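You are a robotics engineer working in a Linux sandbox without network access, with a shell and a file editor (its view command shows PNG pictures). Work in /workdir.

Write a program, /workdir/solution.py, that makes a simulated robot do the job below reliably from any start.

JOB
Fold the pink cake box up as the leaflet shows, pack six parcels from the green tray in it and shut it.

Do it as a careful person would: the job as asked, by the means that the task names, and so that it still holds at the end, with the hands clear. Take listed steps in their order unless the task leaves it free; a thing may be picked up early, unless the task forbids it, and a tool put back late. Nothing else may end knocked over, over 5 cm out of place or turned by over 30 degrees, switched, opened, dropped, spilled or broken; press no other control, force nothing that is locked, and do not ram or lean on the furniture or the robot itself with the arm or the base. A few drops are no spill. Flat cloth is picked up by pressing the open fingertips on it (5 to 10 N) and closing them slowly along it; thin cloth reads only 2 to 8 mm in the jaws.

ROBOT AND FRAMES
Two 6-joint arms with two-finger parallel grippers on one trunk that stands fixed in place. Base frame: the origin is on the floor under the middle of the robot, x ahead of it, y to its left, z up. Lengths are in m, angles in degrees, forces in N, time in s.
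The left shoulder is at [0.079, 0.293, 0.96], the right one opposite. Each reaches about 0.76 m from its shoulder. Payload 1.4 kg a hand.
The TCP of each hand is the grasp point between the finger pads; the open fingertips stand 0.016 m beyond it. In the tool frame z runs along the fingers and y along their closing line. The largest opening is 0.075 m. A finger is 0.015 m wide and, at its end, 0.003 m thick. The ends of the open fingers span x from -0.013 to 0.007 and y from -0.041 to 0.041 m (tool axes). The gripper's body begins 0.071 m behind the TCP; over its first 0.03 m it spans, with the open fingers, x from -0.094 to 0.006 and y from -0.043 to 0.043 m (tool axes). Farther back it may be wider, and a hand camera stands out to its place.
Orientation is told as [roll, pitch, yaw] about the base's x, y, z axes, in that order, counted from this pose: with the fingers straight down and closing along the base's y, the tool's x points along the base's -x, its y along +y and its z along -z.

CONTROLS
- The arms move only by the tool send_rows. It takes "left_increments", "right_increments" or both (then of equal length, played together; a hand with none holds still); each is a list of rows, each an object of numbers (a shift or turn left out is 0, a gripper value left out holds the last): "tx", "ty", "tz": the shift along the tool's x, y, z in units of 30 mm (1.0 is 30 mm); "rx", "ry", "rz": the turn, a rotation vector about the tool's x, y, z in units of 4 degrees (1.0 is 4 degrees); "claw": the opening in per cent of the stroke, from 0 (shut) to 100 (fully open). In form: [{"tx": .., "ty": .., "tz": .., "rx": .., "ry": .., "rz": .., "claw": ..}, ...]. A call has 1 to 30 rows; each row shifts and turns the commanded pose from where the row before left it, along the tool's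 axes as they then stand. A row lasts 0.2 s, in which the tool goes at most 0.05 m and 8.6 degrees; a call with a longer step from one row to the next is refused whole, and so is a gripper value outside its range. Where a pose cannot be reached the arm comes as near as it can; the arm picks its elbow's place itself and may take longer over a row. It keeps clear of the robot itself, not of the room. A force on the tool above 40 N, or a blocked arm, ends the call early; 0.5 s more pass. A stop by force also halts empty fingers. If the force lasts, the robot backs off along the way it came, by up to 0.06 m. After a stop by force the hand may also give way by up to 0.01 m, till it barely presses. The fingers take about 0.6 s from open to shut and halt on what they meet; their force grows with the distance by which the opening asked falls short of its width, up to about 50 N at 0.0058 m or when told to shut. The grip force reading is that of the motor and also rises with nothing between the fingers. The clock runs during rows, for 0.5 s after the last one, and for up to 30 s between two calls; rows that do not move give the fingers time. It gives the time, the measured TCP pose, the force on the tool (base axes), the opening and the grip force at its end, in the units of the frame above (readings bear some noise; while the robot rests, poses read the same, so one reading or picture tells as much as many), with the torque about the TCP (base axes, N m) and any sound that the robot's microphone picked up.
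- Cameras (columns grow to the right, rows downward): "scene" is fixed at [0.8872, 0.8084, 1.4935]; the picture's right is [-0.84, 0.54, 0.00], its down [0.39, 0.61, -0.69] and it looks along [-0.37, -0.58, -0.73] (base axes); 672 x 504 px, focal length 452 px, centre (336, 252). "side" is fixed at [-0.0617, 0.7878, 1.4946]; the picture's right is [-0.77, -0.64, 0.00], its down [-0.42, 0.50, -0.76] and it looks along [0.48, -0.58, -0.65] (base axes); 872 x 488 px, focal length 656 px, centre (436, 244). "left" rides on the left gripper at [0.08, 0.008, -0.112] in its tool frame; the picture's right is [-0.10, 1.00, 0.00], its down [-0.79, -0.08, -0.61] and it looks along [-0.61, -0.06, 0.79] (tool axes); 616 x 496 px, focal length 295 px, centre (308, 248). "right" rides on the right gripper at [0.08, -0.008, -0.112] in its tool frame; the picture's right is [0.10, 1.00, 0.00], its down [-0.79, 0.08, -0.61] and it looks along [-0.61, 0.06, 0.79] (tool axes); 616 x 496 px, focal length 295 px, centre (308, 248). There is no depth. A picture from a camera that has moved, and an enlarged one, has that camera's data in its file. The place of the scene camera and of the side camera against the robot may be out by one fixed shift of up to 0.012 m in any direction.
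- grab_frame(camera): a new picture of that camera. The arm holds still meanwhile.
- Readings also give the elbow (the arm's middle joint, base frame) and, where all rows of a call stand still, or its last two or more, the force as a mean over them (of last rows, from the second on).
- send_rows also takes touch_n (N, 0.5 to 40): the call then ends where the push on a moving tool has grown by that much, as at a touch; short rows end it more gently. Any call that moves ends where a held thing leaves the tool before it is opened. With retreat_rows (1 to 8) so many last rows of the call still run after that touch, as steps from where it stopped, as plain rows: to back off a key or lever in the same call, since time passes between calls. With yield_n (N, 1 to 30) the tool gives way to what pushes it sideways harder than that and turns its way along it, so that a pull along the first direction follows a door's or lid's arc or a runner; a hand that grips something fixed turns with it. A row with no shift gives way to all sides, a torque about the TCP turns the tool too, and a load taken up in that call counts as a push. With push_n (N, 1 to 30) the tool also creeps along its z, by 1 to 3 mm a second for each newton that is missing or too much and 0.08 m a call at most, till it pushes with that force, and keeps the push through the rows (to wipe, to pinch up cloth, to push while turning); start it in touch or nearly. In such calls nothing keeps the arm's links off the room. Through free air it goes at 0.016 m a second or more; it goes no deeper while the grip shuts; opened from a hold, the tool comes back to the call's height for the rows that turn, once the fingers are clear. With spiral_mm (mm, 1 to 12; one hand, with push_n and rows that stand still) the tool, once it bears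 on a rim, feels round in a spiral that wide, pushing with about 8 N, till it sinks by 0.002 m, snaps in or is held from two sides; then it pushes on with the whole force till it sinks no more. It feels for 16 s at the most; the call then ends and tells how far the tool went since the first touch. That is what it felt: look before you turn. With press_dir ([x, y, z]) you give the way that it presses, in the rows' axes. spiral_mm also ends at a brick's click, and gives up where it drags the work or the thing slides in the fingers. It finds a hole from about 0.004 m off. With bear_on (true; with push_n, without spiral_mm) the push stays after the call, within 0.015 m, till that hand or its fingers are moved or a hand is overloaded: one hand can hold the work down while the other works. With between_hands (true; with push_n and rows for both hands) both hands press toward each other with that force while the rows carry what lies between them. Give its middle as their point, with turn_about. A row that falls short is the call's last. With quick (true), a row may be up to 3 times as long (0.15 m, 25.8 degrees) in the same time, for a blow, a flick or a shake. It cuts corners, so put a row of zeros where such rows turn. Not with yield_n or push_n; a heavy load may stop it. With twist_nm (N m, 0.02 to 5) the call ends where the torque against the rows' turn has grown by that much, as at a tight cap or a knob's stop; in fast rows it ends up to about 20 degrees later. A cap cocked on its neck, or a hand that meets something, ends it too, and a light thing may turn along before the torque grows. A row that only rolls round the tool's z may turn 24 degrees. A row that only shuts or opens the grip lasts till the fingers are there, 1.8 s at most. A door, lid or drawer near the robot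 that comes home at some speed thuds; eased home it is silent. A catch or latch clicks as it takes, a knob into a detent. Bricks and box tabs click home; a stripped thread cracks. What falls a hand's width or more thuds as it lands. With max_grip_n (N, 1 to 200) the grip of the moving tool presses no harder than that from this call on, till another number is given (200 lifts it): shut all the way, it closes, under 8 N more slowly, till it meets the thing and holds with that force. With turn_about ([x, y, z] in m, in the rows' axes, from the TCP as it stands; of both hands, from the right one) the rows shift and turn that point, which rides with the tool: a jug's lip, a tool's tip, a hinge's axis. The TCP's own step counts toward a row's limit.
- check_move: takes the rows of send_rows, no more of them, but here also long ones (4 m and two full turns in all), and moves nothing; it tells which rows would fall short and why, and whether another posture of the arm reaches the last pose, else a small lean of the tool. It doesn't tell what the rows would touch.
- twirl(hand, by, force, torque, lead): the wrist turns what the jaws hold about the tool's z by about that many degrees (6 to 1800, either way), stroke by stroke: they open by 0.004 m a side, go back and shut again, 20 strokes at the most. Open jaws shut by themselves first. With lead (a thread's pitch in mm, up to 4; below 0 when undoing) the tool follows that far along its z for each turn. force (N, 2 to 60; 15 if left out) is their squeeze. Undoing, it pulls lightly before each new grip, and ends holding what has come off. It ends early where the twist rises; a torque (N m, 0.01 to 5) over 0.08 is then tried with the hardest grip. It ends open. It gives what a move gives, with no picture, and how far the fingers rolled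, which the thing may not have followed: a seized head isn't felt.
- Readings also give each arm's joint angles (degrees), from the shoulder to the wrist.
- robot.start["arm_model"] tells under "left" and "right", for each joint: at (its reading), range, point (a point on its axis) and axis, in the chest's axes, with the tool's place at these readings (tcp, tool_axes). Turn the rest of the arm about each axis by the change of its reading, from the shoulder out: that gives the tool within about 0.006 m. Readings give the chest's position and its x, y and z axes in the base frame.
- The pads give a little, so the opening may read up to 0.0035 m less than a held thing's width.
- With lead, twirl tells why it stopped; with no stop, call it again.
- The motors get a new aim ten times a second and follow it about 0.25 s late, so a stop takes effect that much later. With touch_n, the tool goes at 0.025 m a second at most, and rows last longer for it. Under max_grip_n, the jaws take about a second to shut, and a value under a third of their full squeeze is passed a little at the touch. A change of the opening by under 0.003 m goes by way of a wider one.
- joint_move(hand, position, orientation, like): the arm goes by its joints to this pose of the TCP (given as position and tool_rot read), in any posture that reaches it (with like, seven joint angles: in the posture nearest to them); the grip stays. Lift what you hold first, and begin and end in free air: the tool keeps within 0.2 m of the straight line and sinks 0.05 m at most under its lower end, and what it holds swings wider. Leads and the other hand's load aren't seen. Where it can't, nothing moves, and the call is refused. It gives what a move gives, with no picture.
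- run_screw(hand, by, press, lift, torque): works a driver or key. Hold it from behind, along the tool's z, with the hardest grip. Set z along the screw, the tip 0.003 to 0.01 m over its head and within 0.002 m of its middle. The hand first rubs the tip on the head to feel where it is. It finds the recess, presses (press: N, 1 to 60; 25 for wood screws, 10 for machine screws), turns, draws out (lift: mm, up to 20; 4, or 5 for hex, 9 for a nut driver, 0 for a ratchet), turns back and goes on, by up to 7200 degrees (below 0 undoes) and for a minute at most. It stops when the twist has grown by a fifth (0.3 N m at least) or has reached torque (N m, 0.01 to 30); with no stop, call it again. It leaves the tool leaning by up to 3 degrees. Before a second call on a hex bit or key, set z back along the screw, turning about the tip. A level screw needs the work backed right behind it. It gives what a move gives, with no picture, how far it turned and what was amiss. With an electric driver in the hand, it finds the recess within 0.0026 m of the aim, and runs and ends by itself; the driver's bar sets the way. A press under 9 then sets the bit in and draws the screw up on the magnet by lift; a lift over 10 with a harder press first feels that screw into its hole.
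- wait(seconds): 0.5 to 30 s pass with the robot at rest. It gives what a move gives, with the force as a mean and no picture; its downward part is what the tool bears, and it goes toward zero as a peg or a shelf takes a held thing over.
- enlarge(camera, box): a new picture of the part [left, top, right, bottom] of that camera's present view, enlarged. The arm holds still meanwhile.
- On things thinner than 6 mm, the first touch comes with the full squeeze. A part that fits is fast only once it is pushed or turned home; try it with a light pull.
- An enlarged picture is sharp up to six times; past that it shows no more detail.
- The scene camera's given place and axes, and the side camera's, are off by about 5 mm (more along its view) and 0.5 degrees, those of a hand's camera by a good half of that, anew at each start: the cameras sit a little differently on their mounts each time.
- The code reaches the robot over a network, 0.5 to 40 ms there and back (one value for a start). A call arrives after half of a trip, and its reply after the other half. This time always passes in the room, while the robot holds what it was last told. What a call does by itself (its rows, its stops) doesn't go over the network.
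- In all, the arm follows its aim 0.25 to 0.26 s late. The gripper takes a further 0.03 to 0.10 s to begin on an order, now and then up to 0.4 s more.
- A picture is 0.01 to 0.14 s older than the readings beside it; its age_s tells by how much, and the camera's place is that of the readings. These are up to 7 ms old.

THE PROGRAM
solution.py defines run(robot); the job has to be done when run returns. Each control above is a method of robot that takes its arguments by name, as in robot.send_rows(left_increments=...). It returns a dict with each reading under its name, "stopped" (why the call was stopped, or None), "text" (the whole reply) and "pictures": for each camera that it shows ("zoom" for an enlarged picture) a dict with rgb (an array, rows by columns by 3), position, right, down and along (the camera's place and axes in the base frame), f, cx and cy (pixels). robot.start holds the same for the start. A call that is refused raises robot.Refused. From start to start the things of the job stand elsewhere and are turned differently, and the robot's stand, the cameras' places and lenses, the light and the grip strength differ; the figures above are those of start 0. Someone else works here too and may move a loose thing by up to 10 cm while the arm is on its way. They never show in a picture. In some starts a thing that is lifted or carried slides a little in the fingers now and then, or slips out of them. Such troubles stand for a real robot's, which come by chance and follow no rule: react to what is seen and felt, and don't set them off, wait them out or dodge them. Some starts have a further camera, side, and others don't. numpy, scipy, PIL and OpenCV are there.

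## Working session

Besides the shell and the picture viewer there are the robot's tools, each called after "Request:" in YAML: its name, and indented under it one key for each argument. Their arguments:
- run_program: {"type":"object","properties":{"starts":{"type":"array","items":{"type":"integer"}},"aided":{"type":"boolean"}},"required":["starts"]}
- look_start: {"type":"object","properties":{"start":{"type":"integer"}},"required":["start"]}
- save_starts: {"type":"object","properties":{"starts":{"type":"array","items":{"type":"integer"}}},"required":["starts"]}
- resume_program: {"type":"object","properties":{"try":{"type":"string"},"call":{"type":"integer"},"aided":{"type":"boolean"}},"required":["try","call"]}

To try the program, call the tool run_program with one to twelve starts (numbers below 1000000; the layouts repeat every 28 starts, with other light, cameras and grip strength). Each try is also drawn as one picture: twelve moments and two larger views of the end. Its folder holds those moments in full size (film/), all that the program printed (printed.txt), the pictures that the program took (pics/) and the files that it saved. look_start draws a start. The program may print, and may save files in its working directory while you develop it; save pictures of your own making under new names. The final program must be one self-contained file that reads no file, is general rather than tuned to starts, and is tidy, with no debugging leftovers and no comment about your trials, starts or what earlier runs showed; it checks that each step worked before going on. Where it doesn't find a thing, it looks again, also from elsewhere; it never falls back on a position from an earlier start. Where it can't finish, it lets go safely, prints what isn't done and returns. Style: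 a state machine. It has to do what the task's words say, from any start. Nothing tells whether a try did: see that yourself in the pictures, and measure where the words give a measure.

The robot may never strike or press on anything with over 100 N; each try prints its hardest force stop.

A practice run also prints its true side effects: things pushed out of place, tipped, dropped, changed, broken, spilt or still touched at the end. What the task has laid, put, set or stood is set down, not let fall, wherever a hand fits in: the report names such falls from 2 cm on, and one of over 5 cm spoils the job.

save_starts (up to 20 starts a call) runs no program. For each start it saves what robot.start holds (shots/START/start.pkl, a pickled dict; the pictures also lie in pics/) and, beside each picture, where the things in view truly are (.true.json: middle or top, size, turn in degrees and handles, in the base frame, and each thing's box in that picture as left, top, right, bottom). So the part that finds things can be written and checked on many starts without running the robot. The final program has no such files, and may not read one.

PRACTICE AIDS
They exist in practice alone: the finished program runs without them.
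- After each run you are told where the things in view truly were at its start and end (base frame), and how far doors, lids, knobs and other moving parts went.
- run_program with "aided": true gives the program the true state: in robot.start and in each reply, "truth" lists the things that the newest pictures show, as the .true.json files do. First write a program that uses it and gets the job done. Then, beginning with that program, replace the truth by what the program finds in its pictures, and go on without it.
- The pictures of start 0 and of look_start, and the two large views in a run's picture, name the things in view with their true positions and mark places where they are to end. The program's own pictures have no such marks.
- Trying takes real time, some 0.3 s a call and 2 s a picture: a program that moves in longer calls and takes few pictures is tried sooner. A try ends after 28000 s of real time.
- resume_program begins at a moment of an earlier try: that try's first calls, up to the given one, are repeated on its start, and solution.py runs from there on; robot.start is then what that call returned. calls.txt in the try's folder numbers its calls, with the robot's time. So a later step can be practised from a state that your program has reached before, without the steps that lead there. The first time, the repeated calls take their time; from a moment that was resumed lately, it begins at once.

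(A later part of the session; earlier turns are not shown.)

```bash
cd /workdir && cat src/4_sight.py
```

```text
# ---------------------------------------------------------------- seeing
HINGES = [name for name in PANELS if name != 'floor']
# The state that the pictures keep up to date: errors of both arms and of the scene camera, the box's
# turn and place, the angles of its creases, and the play in the arm at the latest picture.
ERRORS = {'left': slice(0, 48), 'right': slice(48, 96)}
SCENE, BOX, CREASES, PLAY = slice(96, 102), slice(102, 108), slice(108, 122), slice(122, 128)
STATES = 128
OTHER = {'left': 'right', 'right': 'left'}


def sample(image, pixels):
    pixels = (np.atleast_3d(pixels) if pixels.ndim > 2 else pixels[None]).astype(np.float32) - 0.5
    return cv2.remap(image, pixels[..., 0], pixels[..., 1], cv2.INTER_LINEAR, borderMode=cv2.BORDER_REPLICATE)


class View:
    """A picture, and where its camera stood."""

    def __init__(self, world, camera, picture):
        self.world, self.arm = world, world.arms.get(camera)
        self.rgb, self.f = picture['rgb'], picture['f']
        self.centre = np.array([picture['cx'], picture['cy']])
        self.given = (np.array(picture['position']),
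                      nearest_rotation(np.column_stack([picture[k] for k in ('right', 'down', 'along')])))
        self.log = np.log(self.rgb.astype(np.float32) + 25)
        self.pinkness = np.clip(self.log[..., 2] - self.log[..., 1], -0.3, 0.08)
        self.locate()
        self.hidden = self.behind_robot()

    def locate(self):
        """Update the camera's true pose, and how it turns and shifts with the state."""
        state, slopes = self.world.state, np.zeros((6, STATES))
        if self.arm is None:
            self.axes, self.place = turn(state[SCENE][:3]) @ self.given[1], self.given[0] + state[SCENE][3:]
            slopes[:, SCENE] = np.eye(6)
        else:
            arm, first = self.arm, ERRORS[self.arm.name].start
            place, axes = arm.corrected(*self.given)
            tcp, tool, points, joint_axes, links = arm.true_chain(arm.joints)
            mount, play = arm.errors[MOUNT], state[PLAY]
            place, axes = place + tool @ mount[3:], turn(tool @ mount[:3]) @ axes
            self.place = tcp + turn(play[:3]) @ (place - tcp) + play[3:]
            self.axes = turn(play[:3]) @ axes
            for i, torque in enumerate(arm.weight_torques(arm.joints)):
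                k = first + 6 * i
                slopes[:3, k:k + 3] = slopes[3:, k + 3:k + 6] = links[i]
                slopes[3:, k:k + 3] = cross(links[i].T, place - points[i]).T
                slopes[:, first + SAG.start + i] = torque * np.r_[joint_axes[i], cross(joint_axes[i], place - points[i])]
            k = first + MOUNT.start
            slopes[:3, k:k + 3] = slopes[3:, k + 3:k + 6] = tool
            slopes[:, PLAY] = np.eye(6)
            slopes[3:, PLAY.start:PLAY.start + 3] = cross(np.eye(3), place - tcp).T
        self.slopes = slopes

    def depth(self, points):
        return (points - self.place) @ self.axes[:, 2]

    def project(self, points):
        seen = (points - self.place) @ self.axes
        return self.centre + self.f * seen[..., :2] / np.maximum(seen[..., 2:], 0.004)

    def on_level(self, pixels, height):
        """Where the rays of these pixels meet a level plane."""
        rays = np.concatenate([(pixels - self.centre) / self.f, np.ones_like(pixels[..., :1])], -1) @ self.axes.T
        return self.place + rays * (height - self.place[2]) / np.minimum(rays[..., 2:], -1e-3)

    def pixel_slopes(self, points, normals):
        """Pixels that the points move along the normals for each metre in the room."""
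        seen = (points - self.place) @ self.axes
        slope = np.column_stack([normals, -(normals * seen[:, :2]).sum(1) / seen[:, 2]]) * self.f / seen[:, 2:]
        return slope @ self.axes.T

    def behind_robot(self):
        mask = np.zeros(self.rgb.shape[:2], np.uint8)
        for arm in self.world.arms.values():
            for body in arm.bodies()[:4 if arm is self.arm else None]:
                if (self.depth(body) > 0.02).all() or arm is self.arm:
                    corners = np.clip(self.project(body), -5000, 5000).astype(np.int32)
                    cv2.fillConvexPoly(mask, cv2.convexHull(corners), 1)
        return cv2.dilate(mask, np.ones((13, 13))) > 0

    def shows(self, points):
        """Which of the points lie in the picture and not behind the robot."""
        pixels, (height, width) = self.project(points), self.hidden.shape
        shown = (self.depth(points) > 0.03) & (pixels > 3).all(1) & (pixels < [width - 3, height - 3]).all(1)
        shown[shown] = ~self.hidden[pixels[shown, 1].astype(int), pixels[shown, 0].astype(int)]
        return shown


class World:
    """What is known of the arms' errors and of the box; every picture refines it (a Kalman filter)."""

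    def __init__(self, start):
        self.state, self.cover = np.zeros(STATES), np.zeros((STATES, STATES))
        self.arms = {name: Arm(name, start, self.state[part]) for name, part in ERRORS.items()}
        for name, part in ERRORS.items():
            self.cover[part, part] = self.arms[name].error_spread()
        self.doubt(SCENE, [np.radians(0.6)] * 3 + [0.01] * 3)
        self.doubt(BOX, [1e-3] * 3 + [1e-4] * 3)
        self.doubt(CREASES, [0.3] * len(HINGES))
        self.state[BOX.stop - 1] = TABLE + CARD / 2
        self.blocks = {}

    def doubt(self, part, spread):
        self.cover[part, part] += np.diag(np.square(spread))

    def box_may_move(self, distance, degrees):
        self.doubt(BOX, [0, 0, np.radians(degrees), distance, distance, 0])

    def expect(self, hinge, angle, spread):
        k = CREASES.start + HINGES.index(hinge)
        self.state[k], self.cover[k], self.cover[:, k] = angle, 0, 0
        self.cover[k, k] = spread ** 2

    @property
    def angles(self):
        return dict(zip(HINGES, self.state[CREASES]))

    @property
    def box_axes(self):
        tilt_x, tilt_y, yaw = self.state[BOX][:3]
        return turn([tilt_x, tilt_y, 0]) @ turn([0, 0, yaw])

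    @property
    def box_place(self):
        return self.state[BOX][3:].copy()

    def in_room(self, points):
        return self.box_place + np.asarray(points) @ self.box_axes.T

    def in_box(self, points):
        return (np.asarray(points) - self.box_place) @ self.box_axes

    def frames(self, angles=None):
        axes, place = self.box_axes, self.box_place
        return {name: (axes @ fold, place + axes @ shift)
                for name, (fold, shift) in panel_frames(angles or self.angles).items()}

    def gaps(self, points, ignore=(), angles=None):
        """How far the points are from the table and the things on it."""
        gaps = points[..., 2] - TABLE - CARD
        for name, (fold, shift) in self.frames(angles).items():
            outline = PANELS[name][3]
            if name not in ignore and (outline @ fold[2, :2]).max() + shift[2] > TABLE + 0.006:
                low, high = np.r_[outline.min(0), -CARD / 2], np.r_[outline.max(0), CARD / 2]
                gaps = np.minimum(gaps, gap_to_block((points - shift) @ fold, low, high))
        for place, axes, half in self.blocks.values():
            gaps = np.minimum(gaps, gap_to_block((points - place) @ axes, -half, half))
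        return gaps

    def room_for(self, hand, tcps, tools, opening, ignore=(), angles=None, other=None):
        """For each pose of a hand, the room that it has to spare; below 0 it comes too near to something.

        The other arm counts where it stands, unless blocks are given in its stead.
        """
        skin, needed = hand_skin(opening)
        points = tcps[..., None, :] + skin @ np.swapaxes(tools, -1, -2)
        gaps = self.gaps(points, ignore, angles)
        for place, axes, half in self.arms[OTHER[hand]].blocks() if other is None else other:
            if np.linalg.norm(tcps - place, axis=-1).min() < 0.3 + np.linalg.norm(half):
                gaps = np.minimum(gaps, gap_to_block((points - place) @ axes, -half, half) - 0.008)
        return (gaps - needed).min(-1)

    def edges(self, view, frames, which=slice(None)):
        """Edge points on the card's face toward the camera: place, pixel, pixel normal, and whether seen."""
        owner = EDGE_OWNER[which]
        folds, shifts = (np.array(v)[owner] for v in zip(*frames.values()))
        points = np.einsum('nij,nj->ni', folds, EDGE_PLACE[which]) + shifts
        outward, face = np.einsum('nij,nj->ni', folds, EDGE_NORMAL[which]), folds[:, :, 2]
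        rays = view.place - points
        facing = (rays * face).sum(1) / np.linalg.norm(rays, axis=1)
        points = points + face * np.sign(facing)[:, None] * CARD / 2
        pixels = view.project(points)
        along = view.project(points + 1e-4 * cross(face, outward)) - pixels
        normals = along[:, ::-1] * [1, -1] / (np.linalg.norm(along, axis=1, keepdims=True) + 1e-12)
        normals *= np.sign((normals * (view.project(points + 1e-4 * outward) - pixels)).sum(1))[:, None]
        seen = view.shows(points) & (np.abs(facing) > 0.1)
        for index, (name, (fold, shift)) in enumerate(frames.items()):
            eye, ends = (view.place - shift) @ fold, (points - shift) @ fold
            through = seen & (owner != index) & (ends[:, 2] * eye[2] < 0)
            share = ends[through, 2:] / (ends[through, 2:] - eye[2])
            seen[through] = ~inside(PANELS[name][3], ends[through] + share * (eye - ends[through]))
        return points, pixels, normals, seen

    def edge_slopes(self, view, frames, points, normals, owner):
        """How far the edge points move along their pixel normals with each part of the state."""
        pull = view.pixel_slopes(points, normals)
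        slopes = -np.hstack([cross(points - view.place, pull), pull]) @ view.slopes
        slopes[:, BOX] = np.hstack([cross(points - self.box_place, pull), pull])
        for index, name in enumerate(PANELS):
            mine = owner == index
            while PANELS[name][0] and mine.any():
                (fold, shift), (parent, hinge, out, _) = frames[name], PANELS[name]
                motion = cross(fold @ cross(out, UP), points[mine] - fold @ hinge - shift)
                slopes[mine, CREASES.start + HINGES.index(name)] = np.radians((motion * pull[mine]).sum(1))
                name = parent
        return slopes

    def fresh_play(self):
        self.state[PLAY], self.cover[PLAY], self.cover[:, PLAY] = 0, 0, 0
        self.doubt(PLAY, [np.radians(0.12)] * 3 + [0.0004] * 3)

    def fit_box(self, view, reaches=(12, 12, 8, 8, 5, 5, 3, 3, 3)):
        """Lay the model's edges on those in the picture. Returns the share found and the number looked for."""
        self.fresh_play()
        before, known = self.state.copy(), np.linalg.inv(self.cover)
        pinkness = cv2.GaussianBlur(view.pinkness, (0, 0), 2)
        blue = cv2.GaussianBlur(view.log[..., 2], (0, 0), 0.7)
        for reach in reaches:
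            view.locate()
            frames = self.frames()
            points, pixels, normals, seen = self.edges(view, frames)
            if seen.sum() < 20:
                self.state[:] = before
                return 0., 0
            image, clear = (pinkness, 0.02) if reach > 6 else (blue, 0.05)
            offsets, strengths = find_steps(image, pixels[seen], normals[seen], reach)
            slopes = self.edge_slopes(view, frames, points[seen], normals[seen], EDGE_OWNER[seen])
            trust, step = np.clip(strengths / clear, 0, 1), np.zeros(STATES)
            for _ in range(5):
                misses = offsets - slopes @ step
                weights = trust / (1 + (4 * misses / reach) ** 2) ** 2 / (reach / 2.5) ** 2
                information = known + slopes.T @ (slopes * weights[:, None])
                step = np.linalg.solve(information, slopes.T @ (weights * offsets) - known @ (self.state - before))
            self.state += step
        self.cover = np.linalg.inv(information)
        self.cover = (self.cover + self.cover.T) / 2
        view.locate()
        return np.mean((np.abs(misses) < 1.2) & (trust > 0.5)), seen.sum()

    def search_box(self, view, distance, degrees, loose):
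        """Try places and turns of the box, then angles of the loose creases, for the best match with the picture."""
        cardness = cv2.GaussianBlur(view.pinkness / 0.15 + view.log[..., 2] / 0.6, (0, 0), 1.3)

        def match(pixels, normals):
            contrast = sample(cardness, pixels - 3 * normals) - sample(cardness, pixels + 3 * normals)
            return (np.clip(contrast, -0.3, 1) - 0.25).sum(-1)

        moved = np.isin(EDGE_OWNER, [list(PANELS).index(name) for name in carried_by(loose)])
        points, _, normals, seen = self.edges(view, self.frames(), ~moved)
        if distance and seen.sum() > 20:
            points, normals = (v[seen][::1 + seen.sum() // 150] for v in (points, normals))
            steps, middle, best = np.arange(-distance, distance + 1e-4, 0.002), points.mean(0), (-np.inf,)
            shifts = np.stack(np.meshgrid(steps, steps, [0.]), -1).reshape(-1, 3)
            for yaw in np.arange(-degrees, degrees + 0.1):
                turned = middle + (points - middle) @ about(UP, yaw).T
                scores = (match(view.project(turned + shifts[:, None]), normals)
                          - 5 * np.linalg.norm(shifts, axis=1) / distance - 5 * abs(yaw) / degrees)
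                if scores.max() > best[0]:
                    best = scores.max(), shifts[scores.argmax()], yaw
            self.state[BOX][3:] = middle + about(UP, best[2]) @ (self.box_place - middle) + best[1]
            self.state[BOX][2] += np.radians(best[2])
            self.box_may_move(0.004, 1.5)
        for hinge, (least, most) in loose.items():
            mine = np.isin(EDGE_OWNER, [list(PANELS).index(name) for name in carried_by([hinge])])

            def score(angle):
                _, pixels, normals, seen = self.edges(view, self.frames({**self.angles, hinge: angle}), mine)
                return match(pixels[seen], normals[seen])[0] if seen.any() else -5.

            self.expect(hinge, max(np.arange(least, most + 0.1, 2), key=score), 4)

    def aim_roughly(self, view, degrees):
        """Turn a camera of uncertain aim till the card's outline falls on pink."""
        pinkness = cv2.GaussianBlur(view.pinkness, (0, 0), 2.5)
        _, pixels, normals, seen = self.edges(view, self.frames())
        rays = np.column_stack([(pixels[seen] - view.centre) / view.f, np.ones(seen.sum())])
        steps = np.radians(np.arange(-degrees, degrees + 0.1))

        def score(change):
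            turned = rays @ turn(change)
            moved = view.centre + view.f * turned[:, :2] / turned[:, 2:]
            return (sample(pinkness, moved - 4 * normals[seen]) - sample(pinkness, moved + 4 * normals[seen])).sum()

        if seen.sum() > 20:
            best = max(((a, b, c) for a in steps for b in steps for c in np.radians([-3, 0, 3])), key=score)
            self.measure(view.slopes[:3], view.axes @ best, np.radians(1.5))
            view.locate()

    def measure(self, slopes, misses, spread):
        gain = self.cover @ slopes.T @ np.linalg.inv(slopes @ self.cover @ slopes.T + spread ** 2 * np.eye(len(misses)))
        self.state += gain @ misses
        self.cover = self.cover - gain @ slopes @ self.cover

    def fit_fingertips(self, view):
        """Find the open fingertips in a hand's own picture: they tell how its camera is mounted."""
        arm, found = view.arm, 0
        grey = cv2.GaussianBlur(view.log.mean(2), (0, 0), 0.8)
        for side in (1, -1):
            self.fresh_play()
            view.locate()
            tcp, tool = arm.pose
            corners = (mm((5, 7.2, -10), (5, 2.7, 15), (5, 2, 16), (5, 0.4, 16), (4, 0, 16), (-6, 0, 16), (-18, 0, 3))
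                       + [0, arm.opening / 2, 0]) * [1, side, 1]
            pixels = view.project(tcp + corners @ tool.T)
            line = np.vstack([np.linspace(a, b, n + 2)[1:-1] for a, b, n in zip(pixels, pixels[1:], (10, 2, 4, 2, 6, 4))])
            normals = np.vstack([[unit([(b - a)[1], (a - b)[0]])] * n
                                 for a, b, n in zip(pixels, pixels[1:], (10, 2, 4, 2, 6, 4))]) * -side
            shift = np.zeros(2)
            for reach, pitch in ((24, 1), (1.5, 0.125)):
                shifts = shift + np.stack(np.meshgrid(*[np.arange(-reach, reach + 0.01, pitch)] * 2), -1).reshape(-1, 2)
                moved = line + shifts[:, None]
                contrast = sample(grey, moved + normals) - sample(grey, moved - normals)
                score = np.minimum(contrast, 0.25 if pitch == 1 else 9).mean(1)
                shift = shifts[score.argmax()]
            if np.percentile(contrast[score.argmax()], 15) > 0.15:
                apex = np.repeat([tcp + tool @ corners[2]], 2, 0)
                pull = view.pixel_slopes(apex, np.eye(2))
                slopes, k = np.zeros((2, STATES)), ERRORS[arm.name].start + MOUNT.start
                slopes[:, k:k + 6] = -np.hstack([cross(apex - view.place, pull) @ tool, pull @ tool])
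                self.measure(slopes, shift, 0.5)
                found += 1
        view.locate()
        return found


def gap_to_block(points, low, high):
    beyond = np.maximum(low - points, points - high)
    return np.linalg.norm(np.maximum(beyond, 0), axis=-1) + np.minimum(beyond.max(-1), 0)


def find_steps(image, pixels, normals, reach):
    """Along each normal, how far off the image falls most steeply, and by how much."""
    steps = np.arange(-reach, reach + 0.1, 0.5)
    profile = sample(image, pixels[:, None] + steps[:, None] * normals[:, None])
    falls, steps = profile[:, :-2] - profile[:, 2:], steps[1:-1]
    best = np.clip((falls * np.exp(-0.5 * (steps / reach) ** 2)).argmax(1), 1, len(steps) - 2)
    left, middle, right = (falls[np.arange(len(best)), best + k] for k in (-1, 0, 1))
    between = np.clip(0.5 * (left - right) / np.minimum(left - 2 * middle + right, -1e-9), -1, 1)
    return steps[best] + 0.5 * between, middle


def table_grid(pitch):
    """Points of a map of the table, rows along x and columns along y."""
    x, y = np.meshgrid(np.arange(0.0, 0.96, pitch), np.arange(-0.7, 0.85, pitch), indexing='ij')
    return np.stack([x, y, np.full_like(x, TABLE + CARD)], -1)


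def find_blank(views, pitch=0.005):
    """Place, turn and quality of the flat blank's best match in a map of what is pink."""
    grid = table_grid(pitch)
    votes = np.zeros(grid.shape[:2], np.float32)
    for view in views:
        red, green, blue = np.moveaxis(sample(view.log, view.project(grid)), -1, 0)
        pink = np.minimum((blue - green + 0.08) / 0.1, (red - green - 0.05) / 0.1)
        pink = np.where(green > np.log(262), (blue - green + 0.05) / 0.05, pink)
        votes += np.clip(pink, -1, 1) * view.shows(grid.reshape(-1, 3)).reshape(votes.shape)
    votes, half, best = np.clip(votes, -1, 1), int(0.37 / pitch), (-np.inf,)
    padded = np.pad(votes, half)
    for yaw in range(0, 360, 3):
        shape = np.zeros((2 * half + 1,) * 2, np.uint8)
        for *_, outline in PANELS.values():
            corners = outline @ about(UP, yaw)[:2, :2].T / pitch + half
            cv2.fillPoly(shape, [np.round(corners[:, ::-1] * 16).astype(np.int32)], 1, shift=4)
        stencil = 2 * shape.astype(np.float32) - cv2.dilate(shape, np.ones((9, 9)))
        scores = cv2.matchTemplate(padded, stencil, cv2.TM_CCORR) / np.abs(stencil).sum()
        if scores.max() > best[0]:
            best = scores.max(), grid[np.unravel_index(scores.argmax(), scores.shape)], yaw
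    return best[1], (best[2] + 180) % 360 - 180, best[0]
```

```bash
cd /workdir && cat src/6_motion.py src/7_folds.py
```

```text
# ---------------------------------------------------------------- moving
def between(start, end, share):
    (p0, r0), (p1, r1) = start, end
    return p0 + share * (p1 - p0), r0 @ turn(share * turn_vector(r0.T @ r1))


def pose_gap(start, end):
    return np.linalg.norm(end[0] - start[0]), np.degrees(np.linalg.norm(turn_vector(start[1].T @ end[1])))


def held(values, k):
    return values[min(k, len(values) - 1)]


def raised(pose, height):
    return pose[0] + height * UP, pose[1]


class Mover:
    """Takes true poses of the hands and turns them into rows."""

    def __init__(self, robot, world):
        self.robot, self.world, self.arms = robot, world, world.arms
        self.aims = {name: arm.joints.copy() for name, arm in self.arms.items()}
        self.trims = {name: np.zeros(3) for name in self.arms}
        self.reply = robot.start

    def call(self, control, **arguments):
        reply = getattr(self.robot, control)(**arguments)
        if 'left_position' in reply:
            self.reply = reply
            for arm in self.arms.values():
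                arm.read(reply)
        return reply

    def rest(self, seconds=0.5):
        self.call('wait', seconds=seconds)

    def view(self, camera):
        return View(self.world, camera, self.call('grab_frame', camera=camera)['pictures'][camera])

    def squeeze(self, name):
        return self.reply[name + '_finger_force']

    def aim(self, name):
        """The true pose that the hand was last sent to."""
        return self.arms[name].true_chain(self.aims[name])[:2]

    def resume_from_reading(self, name):
        arm = self.arms[name]
        arm.command, self.aims[name], self.trims[name] = arm.reading, arm.joints.copy(), np.zeros(3)

    def along_lines(self, name, poses, speed=0.1, seed=None):
        """Joint angles for each row of a way along straight lines through the poses."""
        arm, joints = self.arms[name], self.aims[name] if seed is None else seed
        way, start = [], arm.true_chain(joints)[:2]
        for end in poses:
            distance, degrees = pose_gap(start, end)
            count = max(1, int(np.ceil(max(distance / (0.2 * speed), degrees / min(7., 100 * speed)) - 0.05)))
            for share in np.arange(1, count + 1) / count:
                last, joints = joints, arm.solve(*between(start, end, share), joints)
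                if joints is None or np.abs(joints - last).max() > 0.6:
                    raise Trouble(f'the {name} hand cannot reach {np.round(end[0], 3)}')
                way.append(joints)
            start = end
        return way

    def along_joints(self, name, start, end):
        chain, way = self.arms[name].chain, [start]
        for share in np.linspace(0, 1, 121)[1:]:
            joints = start + share * (end - start)
            distance, degrees = pose_gap(chain(way[-1])[:2], chain(joints)[:2])
            if distance > 0.036 or degrees > 6 or share == 1:
                way.append(joints)
        return way[1:]

    def rows_to(self, name, joints, claw):
        """The row that takes the commanded pose to these joint angles."""
        arm, self.aims[name] = self.arms[name], joints
        (p0, r0), (p1, r1) = arm.command, arm.chain(joints)[:2]
        distance, degrees = pose_gap((p0, r0), (p1 + self.trims[name], r1))
        p1, r1 = arm.command = between((p0, r0), (p1 + self.trims[name], r1), 1 / max(1, distance / 0.049, degrees / 8.5))
        values = np.r_[(p1 - p0) @ r0 / 0.03, np.degrees(turn_vector(r0.T @ r1)) / 4]
        row = dict(zip(('tx', 'ty', 'tz', 'rx', 'ry', 'rz'), map(float, values)))
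        if claw is not None:
            row['claw'] = float(np.clip(100 * claw / STROKE, 0, 100))
        return row

    def play(self, ways, claws=None, carrying=False, **options):
        """Send the hands along their ways of joint angles together. Returns why they were stopped, if so.

        Card that gives way between the jaws is reported as a lost load; unless a load is carried, the rows go on.
        """
        length, done = max(map(len, ways.values())), 0
        claws = {name: np.atleast_1d(claw) for name, claw in (claws or {}).items()}
        while done < length:
            rows = {name + '_increments': [self.rows_to(name, held(way, k), held(claws.get(name, [None]), k))
                                           for k in range(done, min(done + 30, length))] for name, way in ways.items()}
            reply = self.call('send_rows', **rows, **options)
            if reply['stopped']:
                ways = {**{name: [aim] for name, aim in self.aims.items()}, **ways}
                for name in self.arms:
                    self.resume_from_reading(name)
                row = re.search(r'row (\d+)', reply['stopped'])
                if carrying or not row or 'left the tool' not in reply['stopped']:
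                    return reply['stopped']
                done += max(int(row[1]) - 1, 1)
                continue
            for name in ways:
                distance, degrees = pose_gap(self.arms[name].command, self.arms[name].reading)
                if 'out of reach' in reply['text'] or distance > 0.09 or degrees > 28:
                    self.resume_from_reading(name)
                    return 'the arm did not follow'
            done += 30
        return None

    def line(self, name, poses, speed=0.1, opening=None, **options):
        claws = None if opening is None else {name: opening}
        return self.play({name: self.along_lines(name, poses, speed)}, claws, **options)

    def grip(self, name, opening, **options):
        return self.play({name: [self.aims[name]]}, {name: opening}, **options)

    def way_through(self, name, poses, pushes=None):
        """A row for each pose; a push is a force and the point of the tool that is to give it."""
        arm, joints, way = self.arms[name], self.aims[name], []
        for k, pose in enumerate(poses):
            joints = arm.solve(*pose, joints)
            if joints is None:
                raise Trouble(f'the {name} hand cannot reach {np.round(pose[0], 3)}')
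            way.append(arm.pushing(joints, *held(pushes, k)) if pushes else joints)
        return way

    def follow(self, name, poses, openings=None, pushes=None, **options):
        claws = None if openings is None else {name: openings}
        return self.play({name: self.way_through(name, poses, pushes)}, claws, **options)

    def way_to(self, name, pose, opening):
        """Up, over by the joints, and down to the pose; no higher than it needs to be."""
        arm, goal = self.arms[name], self.arms[name].solve(*pose)
        if goal is None:
            raise Trouble(f'the {name} hand cannot reach {np.round(pose[0], 3)}')
        margin = min(0.02, 0.003 + 0.15 * pose_gap(self.aim(name), pose)[0] + 0.02 * np.abs(goal - self.aims[name]).max())
        for height in (0, 0.08, 0.12, 0.17, 0.23, 0.3):
            up, down = self.way_up(name, self.aims[name], height), self.way_up(name, goal, height)
            over = self.along_joints(name, up[-1], down[-1])
            tcps, tools = map(np.array, zip(*(arm.true_chain(joints)[:2] for joints in [up[-1]] + over)))
            if self.world.room_for(name, tcps, tools, max(opening, arm.opening)).min() > margin:
                break
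        return up[1:] + over + down[-2::-1]

    def way_up(self, name, joints, height):
        arm, way = self.arms[name], [joints]
        tcp, tool = arm.true_chain(joints)[:2]
        rise = TABLE + height - tcp[2]
        for lift in np.linspace(0, rise, int(np.ceil(max(rise, 0) / 0.025)) + 1)[1:]:
            higher = arm.solve(tcp + lift * UP, tool, way[-1])
            way.append(way[-1] + [0, -0.06, 0, 0, 0, 0] if higher is None else higher)
        return way

    def travel(self, name, pose, opening=None):
        way = self.way_to(name, pose, self.arms[name].opening if opening is None else opening)
        return self.play({name: way + way[-1:]}, None if opening is None else {name: opening}, max_grip_n=200)

    def settle(self, name, pose, within=0.0008, tries=4):
        """Make up for friction and sag till the free hand truly stands at the pose."""
        arm = self.arms[name]
        for _ in range(tries):
            miss = pose[0] - arm.pose[0]
            if np.linalg.norm(miss) < within:
                break
            self.trims[name] = self.trims[name] + 0.8 * np.clip(self.aim(name)[0] - arm.pose[0], -0.01, 0.01)
            self.line(name, [pose, pose])
        return np.linalg.norm(pose[0] - arm.pose[0])


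TIP = mm(0, 0, 16)


def stances(lean=(0, 0), spread=(0, 12, 24, 36), headings=range(-180, 180, 20)):
    """Ways to hold a hand, each with its departure from the wanted lean (degrees toward x and y)."""
    for size in spread:
        for direction in range(0, 360, 45 if size else 360):
            x, y = np.add(lean, size * ray(direction))
            for heading in headings:
                yield size, turn(np.radians([y, -x, 0])) @ about(UP, heading) @ FINGERS_DOWN


def handiest(world, hand, motions, opening, room=0.012, **scene):
    """Of these motions (cost, TCPs, tool axes and whatever else), the one that suits the arm best, or None."""
    arm, motions = world.arms[hand], list(motions)
    costs, tcps, tools = (np.array(column) for column in list(zip(*motions))[:3])
    joints, slack = arm.reach(tcps, tools)
    slack = np.where(np.abs(np.diff(joints, axis=1, prepend=joints[:, :1])).max((1, 2)) < 1.5, slack.min(1), -1)
    worths = np.minimum(slack, 22) - costs - 1.5 * np.abs(joints[:, 0] - arm.joints).max(1)
    best, chosen = -np.inf, None
    for k in np.argsort(-worths):
        if worths[k] <= best:
            break
        if slack[k] > 4:
            spare = world.room_for(hand, tcps[k], tools[k], opening, **scene).min()
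            if spare > 0 and (worth := worths[k] - 1500 * max(room - spare, 0)) > best:
                best, chosen = worth, motions[k]
    return chosen


# ---------------------------------------------------------------- folding a flap with one hand
WIDE = 0.074
PIN = 23
# For each flap that lies flat at first: its length, and the stretch of its hinge that has a straight edge.
FLAPS = {'near': (0.04905, -0.068, 0.068), 'far': (0.04905, -0.068, 0.068),
         'near wing': (0.041, 0.199, 0.263), 'far wing': (0.041, -0.263, -0.199),
         'tuck': (0.04, -0.06, 0.06)}


def fold_for(rest):
    """How far a crease must be folded, and held, to spring back to this angle."""
    return (rest + 6.2) / 0.648


class Section:
    """The plane across a crease, in which a hand with its jaws across that crease works.

    Points are (outward, up) from the hinge; with a tilt above 0 the fingers point outward. The hand may also be
    pitched along the hinge, and flipped. Its inner finger is the one on the parent panel's side.
    """

    def __init__(self, world, hinge, hand, offset, pitch, flip):
        parent, point, out, _ = PANELS[hinge]
        fold, shift = world.frames()[parent]
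        self.hinge, self.hand, self.offset, self.pitch, self.flip = hinge, hand, offset, pitch, flip
        self.out = unit((fold @ out) * [1, 1, 0])
        self.along = cross(self.out, UP)
        self.origin = fold @ point + shift + offset * self.along
        self.origin[2] = TABLE + CARD / 2
        self.upright = about(self.out, pitch) @ np.column_stack([-flip * self.along, flip * self.out, -UP])
        self.corner = 0. if pitch == 0 else 0.005 if self.upright[2, 0] < 0 else -0.006

    def inner_tip(self, opening):
        return np.array([self.corner, -self.flip * opening / 2, FINGERTIP])

    def pose(self, point, tilt, opening):
        """The pose that puts the inner fingertip at this point."""
        tool = about(self.along, tilt) @ self.upright
        return self.origin + point[0] * self.out + point[1] * UP - tool @ self.inner_tip(opening), tool

    def press(self, force, opening, outer_share=0., inward=0.1):
        return -force * (UP + inward * self.out), self.inner_tip((opening + CARD) * (1 - 2 * outer_share))


def foothold(inset, tilt):
    """Where the inner fingertip stands on the parent panel."""
    return np.array([-inset, CARD / 2 + 0.003 * max(0, ray(tilt)[1])])


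def nip_span(length, angle, tilt, inset):
    """The opening at which the outer finger bears on the flap, and how far up that finger the flap's edge lies."""
    foot, outside = foothold(inset, tilt), ray(angle - 90)
    edge = length * ray(angle) + CARD / 2 * outside - foot
    opening = edge @ ray(tilt) if angle < 90 + tilt else (CARD / 2 - foot @ outside) / (ray(tilt) @ outside)
    return opening, edge @ ray(tilt + 90)


def plan_nip(world, hinge, inset, wanted):
    """The handiest section across the crease, and how far the hand can tilt in it."""
    _, first, last = FLAPS[hinge]
    tilts, options = np.linspace(-4, wanted, 12), []
    for offset, pitch, flip in product(np.linspace(first, last, 5), (0, 12, -12, 24, -24), (1, -1)):
        section = Section(world, hinge, 'left', offset, pitch, flip)
        tcps, tools = map(np.array, zip(*(section.pose(foothold(inset, t), t, 0.065) for t in tilts)))
        joints, slack = world.arms['left'].reach(tcps, tools)
        free = (slack > 5) & (np.abs(joints - joints[0]).max(1) < 2.5)
        if free[tilts < 25].all():
            free[1:] &= world.room_for('left', tcps[1:], tools[1:], 0.065, carried_by([hinge])) > 0
            count = int(np.cumprod(free).sum())
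            if count and tilts[count - 1] > 22:
                worth = (tilts[count - 1] - 0.3 * abs(pitch) + 0.4 * min(slack[:count].min(), 20)
                         - 80 * abs(offset - (first + last) / 2))
                options.append((worth, section, tilts[count - 1]))
    if not options:
        raise Trouble(f'the {hinge} flap is out of reach')
    return max(options, key=lambda option: option[0])[1:]


def nip(mover, hinge, goal):
    """Pin the parent panel with one fingertip, and fold the flap farther with the other.

    The edge of a low flap cannot slide on the finger, so the hand tilts about the pinning fingertip and carries it
    up; a flap that stands at 40 degrees or more is folded on by the jaws. From flat, it takes three nips or so.
    """
    length, start = FLAPS[hinge][0], max(mover.world.angles[hinge], 0)
    flat, steep = start < 8, start > 36
    inset = min(0.9 * length, WIDE - 0.005 - length * ray(start)[0])
    section, most = plan_nip(mover.world, hinge, inset, 36 if flat else 38 if steep else 52)
    hand, arm = section.hand, mover.arms[section.hand]
    span, depth = nip_span(length, start, 0, inset)
    lean, share = (-2.8, 0.2) if flat else (0., 0.)
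    print('nip',hinge,'s %.0f p %d f %d inset %.0f t %.0f'%(section.offset*1e3,section.pitch,section.flip,inset*1e3,most))

    def carried(tilt):
        """The opening with the edge still as far up the finger as at first."""
        return inset * ray(tilt)[0] + np.sqrt(max(length ** 2 - (max(depth, 0) + inset * ray(tilt)[1]) ** 2, 0))

    def over(height, opening=WIDE):
        return section.pose(foothold(inset, 0) + [0, height], lean, opening)

    edge = length * ray(start)[1]
    mover.travel(hand, over(edge + 0.012), WIDE)
    mover.settle(hand, over(edge + 0.008), 0.0012, 2)
    descent = [over(height) for height in np.linspace(edge + 0.008, 0.003, int(edge / 0.012) + 2)[1:]]
    mover.follow(hand, descent + [over(0)] * 3, None,
                 [section.press(force, WIDE, share, 0) for force in [0] * (len(descent) + 1) + [5, 10]])
    trace(mover, section, 'touch')
    tilts = np.linspace(0, most, int(most / 4.5) + 2)
    if steep:
        goal = min(goal, most + 125)
        upright = nip_span(length, min(goal, 90), 0, inset)[0] - 0.002
        openings = np.linspace(WIDE, upright, 5)[1:]
        mover.follow(hand, [over(0, held(openings, k)) for k in range(5)], [upright],
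                     [section.press(16, opening) for opening in openings], max_grip_n=12)
        trace(mover, section, 'shut')
        angles = 90 + (goal - 90) * (tilts / most) ** 1.3
        spans = np.array([nip_span(length, angle, tilt, inset)[0] for angle, tilt in zip(angles, tilts)])
        limit = 14
    else:
        mover.follow(hand, [over(0, span - 0.001)] * 5, [span - 0.016],
                     [section.press(force, span, share) for force in (13, 13, 13, 16, 19)], max_grip_n=9)
        trace(mover, section, 'shut')
        spans = np.array([carried(tilt) for tilt in tilts]) + arm.opening - span
        limit = 13 if flat else 7
    for part in np.array_split(np.arange(len(tilts)), 1 if flat else 2):
        mover.follow(hand, [section.pose(foothold(inset, tilts[k]), tilts[k], spans[k]) for k in part],
                     [spans[part[-1]] - (0.0045 if steep else 0.007)], [section.press(PIN, spans[k]) for k in part],
                     max_grip_n=limit)
        trace(mover, section, '%.0f/%.0f' % (tilts[part[-1]], spans[part[-1]] * 1e3))
    if not flat:
        mover.rest(6 if steep else 3)
        trace(mover, section, 'held')
    openings = np.linspace(arm.opening, WIDE, int((WIDE - arm.opening) / 0.016) + 2)[1:]
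    tilts = np.linspace(most, 10, int(most / 8) + 2)[1:]
    mover.follow(hand, [section.pose(foothold(inset, most), most, o) for o in openings]
                 + [section.pose(foothold(inset, t) + [0, 0.003 * k], t, WIDE) for k, t in enumerate(tilts)]
                 + [section.pose([-inset, height], 10, WIDE) for height in (0.035, 0.065)],
                 openings, [section.press(PIN * part, o, 0, 0) for part, o in [(0.6, o) for o in openings]
                            + [(0.3, WIDE), (0, WIDE)]], max_grip_n=200)
    return section


# ---------------------------------------------------------------- folding with both hands
def lowest_tip(tool):
    """The corner of the shut fingertips that comes down first."""
    return mm(*(np.clip(-tool[2, :2] * 12, -1, 1) * [5.5, 2.5]), 16)


def plan_pin(world, hand, spots, other):
    """The pose in which the shut fingers best hold the card down at one of these spots of the box."""
    away = unit(world.box_place - world.arms[hand].points[0])[:2]
    motions = []
    for spot in spots:
        point = np.r_[world.in_room(spot)[:2], TABLE + CARD]
        motions += [(0.3 * cost, [point + 0.004 * UP - tool @ lowest_tip(tool)], [tool])
                    for cost, tool in stances(25 * away, (0, 14, 28), range(-180, 180, 30))]
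    motion = handiest(world, hand, motions, 0, 0.003, other=other)
    return motion and (motion[1][0] - 0.004 * UP, motion[2][0])


def pin(mover, hand, pose, force):
    mover.travel(hand, raised(pose, 0.015), 0.)
    mover.follow(hand, [raised(pose, 0.007), raised(pose, 0.002)] + [pose] * 3, None,
                 [(-part * force * UP, lowest_tip(pose[1])) for part in (0, 0, 0.2, 0.6, 1)])


def unpin(mover, hand, pose, force):
    mover.follow(hand, [pose] * 2 + [raised(pose, height) for height in (0.005, 0.02, 0.04)], None,
                 [(-part * force * UP, lowest_tip(pose[1])) for part in (0.5, 0)])


def ear_grip(world, ear, angle, flip, pitch, lead=0):
    """The pose in which the jaws hold the upper edge of an ear of an upright wall, or stand askew by a lead."""
    wall, hinge, out, outline = PANELS[ear]
    fold, shift = world.frames({wall: 90, ear: angle})[ear]
    along = unit((world.frames({wall: 90, ear: angle + lead})[ear][0] @ out) * [1, 1, 0])
    tool = about(cross(along, UP), pitch) @ np.column_stack([flip * along, flip * cross(along, UP), -UP])
    return fold @ (hinge + 0.04 * out + [0.12 * np.sign(outline[0, 0]), 0, 0]) + shift - tool @ TIP, tool


def plan_ear(world, ear, start, goal):
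    """The grip that turns an ear the farthest: its flip, pitch and lead, and the angle that it gets to."""
    for end in np.arange(goal, start + 60, -12):
        motions = []
        for flip, pitch, lead in product((1, -1), (0, 10, -10, 20, -20), (0, 12, 24)):
            poses = [ear_grip(world, ear, angle, flip, pitch) for angle in np.linspace(start + lead, end, 6)]
            tcps, tools = map(np.array, zip(ear_grip(world, ear, start, flip, pitch, lead), *poses))
            motions.append((0.3 * abs(pitch) + 0.5 * lead, tcps, tools, flip, pitch, lead, end))
        motion = handiest(world, 'left', motions, 0.004, 0, ignore=[ear, PANELS[ear][0]], other=[])
        if motion:
            return motion[3:]
    return None


def turn_ear(mover, ear):
    """Pinch an ear and turn it about its crease, past the right angle and back; the other hand holds the box."""
    world, arm, start = mover.world, mover.arms['left'], mover.world.angles[ear]
    plan = plan_ear(world, ear, start, 157)
    if plan is None:
        raise Trouble(f'the {ear} is out of reach')
    flip, pitch, lead, end = plan
    rest = min(89, 0.565 * (end - 13.5) + 10)
    out, back = ([ear_grip(world, ear, angle, flip, pitch) for angle in np.linspace(a, b, int(abs(b - a) / 8) + 2)]
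                 for a, b in ((start + lead, end), (end, rest)))
    first = ear_grip(world, ear, start, flip, pitch, lead)
    swept = [block for pose in out[::3] + out[-1:] for block in arm.blocks(arm.reach(*pose)[0], 0.03)]
    anchor = plan_pin(world, 'right', [mm(x, -178, 0) for x in (-75, 0, 75)], swept)
    if anchor is None:
        raise Trouble('the right hand cannot hold the box down')
    print(ear, plan, world.in_box(anchor[0]).round(3), anchor[1][:, 2].round(2))
    mover.travel('left', raised(first, 0.04), 0.032 + lead / 2000)
    pin(mover, 'right', anchor, 14)
    mover.settle('left', raised(first, 0.035), 0.002, 2)
    mover.follow('left', [raised(first, height) for height in (0.022, 0.01, 0, 0)])
    mover.follow('left', [between(first, out[0], share) for share in (0.3, 0.6, 1, 1)], 0.)
    show(mover, 'left', 'shut'); print(now(mover, ear), now(mover, PANELS[ear][0]))
    mover.follow('left', out + out[-1:] * 18 + back + back[-1:])
    show(mover, 'left', 'back'); print(now(mover, ear), now(mover, PANELS[ear][0]))
    mover.follow('left', back[-1:] * 3 + [raised(back[-1], height) for height in (0.01, 0.03, 0.05)], 0.024)
    unpin(mover, 'right', anchor, 14)
    world.expect(ear, rest - 2, 4)


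# ---------------------------------------------------------------- the front wall
CREASE_MOMENT = 0.19


def lifting_steps():
    """The outer finger bears on the edge of the inner wall and carries the whole front up.

    Each step is the inner fingertip's place, the tilt, the opening, the force, and the share of the outer finger.
    """
    def step(tip, tilt, force):
        return tip - 0.05 * ray(tilt), tilt, 0.05, np.array(force, float), 1.

    edge, table = 0.1014, -CARD / 2
    steps = [step(np.array([edge + 0.005, table + height]), -7, (0, -press))
             for height, press in ((0.012, 0), (0.006, 0), (0.002, 0), (0, 2), (0, 6), (0, 6))]
    steps += [step(np.array([edge, table]), -7, (-push, -press)) for push, press in ((2, 6), (5, 6), (7, 6), (7, 6), (6.5, 3))]
    for angle in np.r_[0, 1.5, 3.5, 6, 10, 15:91:6]:
        tip = (edge - 0.001) * ray(angle) + np.interp(angle, [40, 90], [-0.002, -0.014]) * ray(90)
        force = min(angle / 5, 2) * ray(angle + 90) - np.interp(angle, [10, 50, 80], [6, 3, 0]) * ray(angle)
        steps.append(step(tip, np.interp(angle, [0, 50], [-7, -24]), force))
    back = ((0.02, 0.088), (0.045, 0.08), (0.07, 0.075), (0.085, 0.085), (0.09, 0.1))
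    return steps + steps[-1:] * 8 + [step(np.array(tip), -28, (0, 0)) for tip in back]


def rolling_steps():
    """The inner finger pushes the front up and rolls the inner wall over, while the outer one backs the wall."""
    arm, top, rim = 0.031, np.array([0, 0.0491]), 0.0066
    steps = [(np.array([out, up]), -32, 0., np.zeros(2), 0.) for out, up in ((0.08, 0.105), (0.1, 0.085), (0.1, 0.06))]
    for angle in range(36, 90, 9):
        steps.append(((top[1] + rim + arm) * ray(angle) + 0.0045 * ray(angle - 90), -32, 0., 2 * ray(angle + 90), 0.))
    for angle in range(90, 271, 6):
        pivot, radius = (top, rim + arm) if angle < 180 else (top - [rim, 0], np.interp(angle, [190, 230], [arm, 0.042]))
        tip = pivot + radius * ray(angle) + np.interp(angle, [90, 180], [0.0045, CARD / 2]) * ray(angle - 90)
        tilt = np.interp(angle, [90, 180, 270], [-30, -24, -3])
        backing = np.interp(angle, [90, 120, 168, 192], [0.006, 0.02, 0.02, CARD / 2])
        force = np.array([np.interp(angle, [90, 150, 180, 200], [-2.5, -1, 0, -2]), CREASE_MOMENT / radius * ray(angle)[0]])
        steps.append((tip, tilt, (backing - tip[0]) / ray(tilt)[0], force, 0.))
    return steps


def section_way(section, steps):
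    """The poses, openings and pushes of these steps."""
    return ([section.pose(tip, tilt, opening) for tip, tilt, opening, _, _ in steps], [step[2] for step in steps],
            [(force[0] * section.out + force[1] * UP, section.inner_tip(opening * (1 - 2 * share)))
             for _, _, opening, force, share in steps])


def plan_front(world):
    motions, steps = [], lifting_steps()[::5] + rolling_steps()[::4] + rolling_steps()[-1:]
    for offset, pitch, flip in product((0, -0.02, 0.02), (0, 12, -12, 24, -24), (1, -1)):
        section = Section(world, 'front', 'right', offset, pitch, flip)
        tcps, tools = map(np.array, zip(*section_way(section, steps)[0]))
        motions.append((0.4 * abs(pitch) + 200 * abs(offset), tcps + 0.004 * UP, tools, section))
    motion = handiest(world, 'right', motions, 0.02, 0, ignore=PANELS, other=[])
    if motion is None:
        return None
    arm = world.arms['right']
    swept = [block for joints, step in zip(arm.reach(*motion[1:3])[0], steps) for block in arm.blocks(joints, step[2])]
    anchor = plan_pin(world, 'left', [mm(x, 30, 0) for x in (0, -30, 30)], swept)
    return anchor and (motion[3], anchor)


def fold_front(mover):
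    world = mover.world
    plan = plan_front(world)
    if plan is None:
        raise Trouble('the front wall is out of reach')
    section, anchor = plan
    print(section.offset, section.pitch, section.flip, world.in_box(anchor[0]).round(3), anchor[1][:, 2].round(2))
    pin(mover, 'left', anchor, 25)
    poses, openings, pushes = section_way(section, lifting_steps())
    mover.travel('right', poses[0], openings[0])
    mover.settle('right', poses[0], 0.0012, 2)
    for part in (slice(0, 6), slice(6, 10), slice(10, 17), slice(17, 37), slice(37, None)):
        mover.follow('right', poses[part], None, pushes[part]); trace(mover, section, 'lift')
    poses, openings, pushes = section_way(section, rolling_steps())
    mover.line('right', poses[:3], 0.12, 0.); trace(mover, section, 'back')
    for part in (slice(3, 15), slice(15, 20), slice(20, 24), slice(24, 28), slice(28, 31), slice(31, 34)):
        mover.follow('right', poses[part], openings[part], pushes[part]); trace(mover, section, 'roll')
    checkpoint(mover, 'mid', (section.offset, section.pitch, section.flip, anchor))
    finish_front(mover, section, anchor)


def finish_front(mover, section, anchor):
    poses, openings, pushes = section_way(section, rolling_steps())
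    for part in (slice(34, 36), slice(36, 38), slice(38, None)):
        mover.follow('right', poses[part], openings[part], pushes[part]); trace(mover, section, 'roll')
    mover.grip('right', 0.002); trace(mover, section, 'squeeze')
    for h in (0.003, 0.006):
        mover.follow('right', [raised(poses[-1], h)] * 2); trace(mover, section, 'up')
    mover.follow('right', poses[-1:] * 3 + [raised(poses[-1], height) for height in (0.01, 0.03, 0.05, 0.07)], 0.024); trace(mover, section, 'off')
    unpin(mover, 'left', anchor, 25)
```

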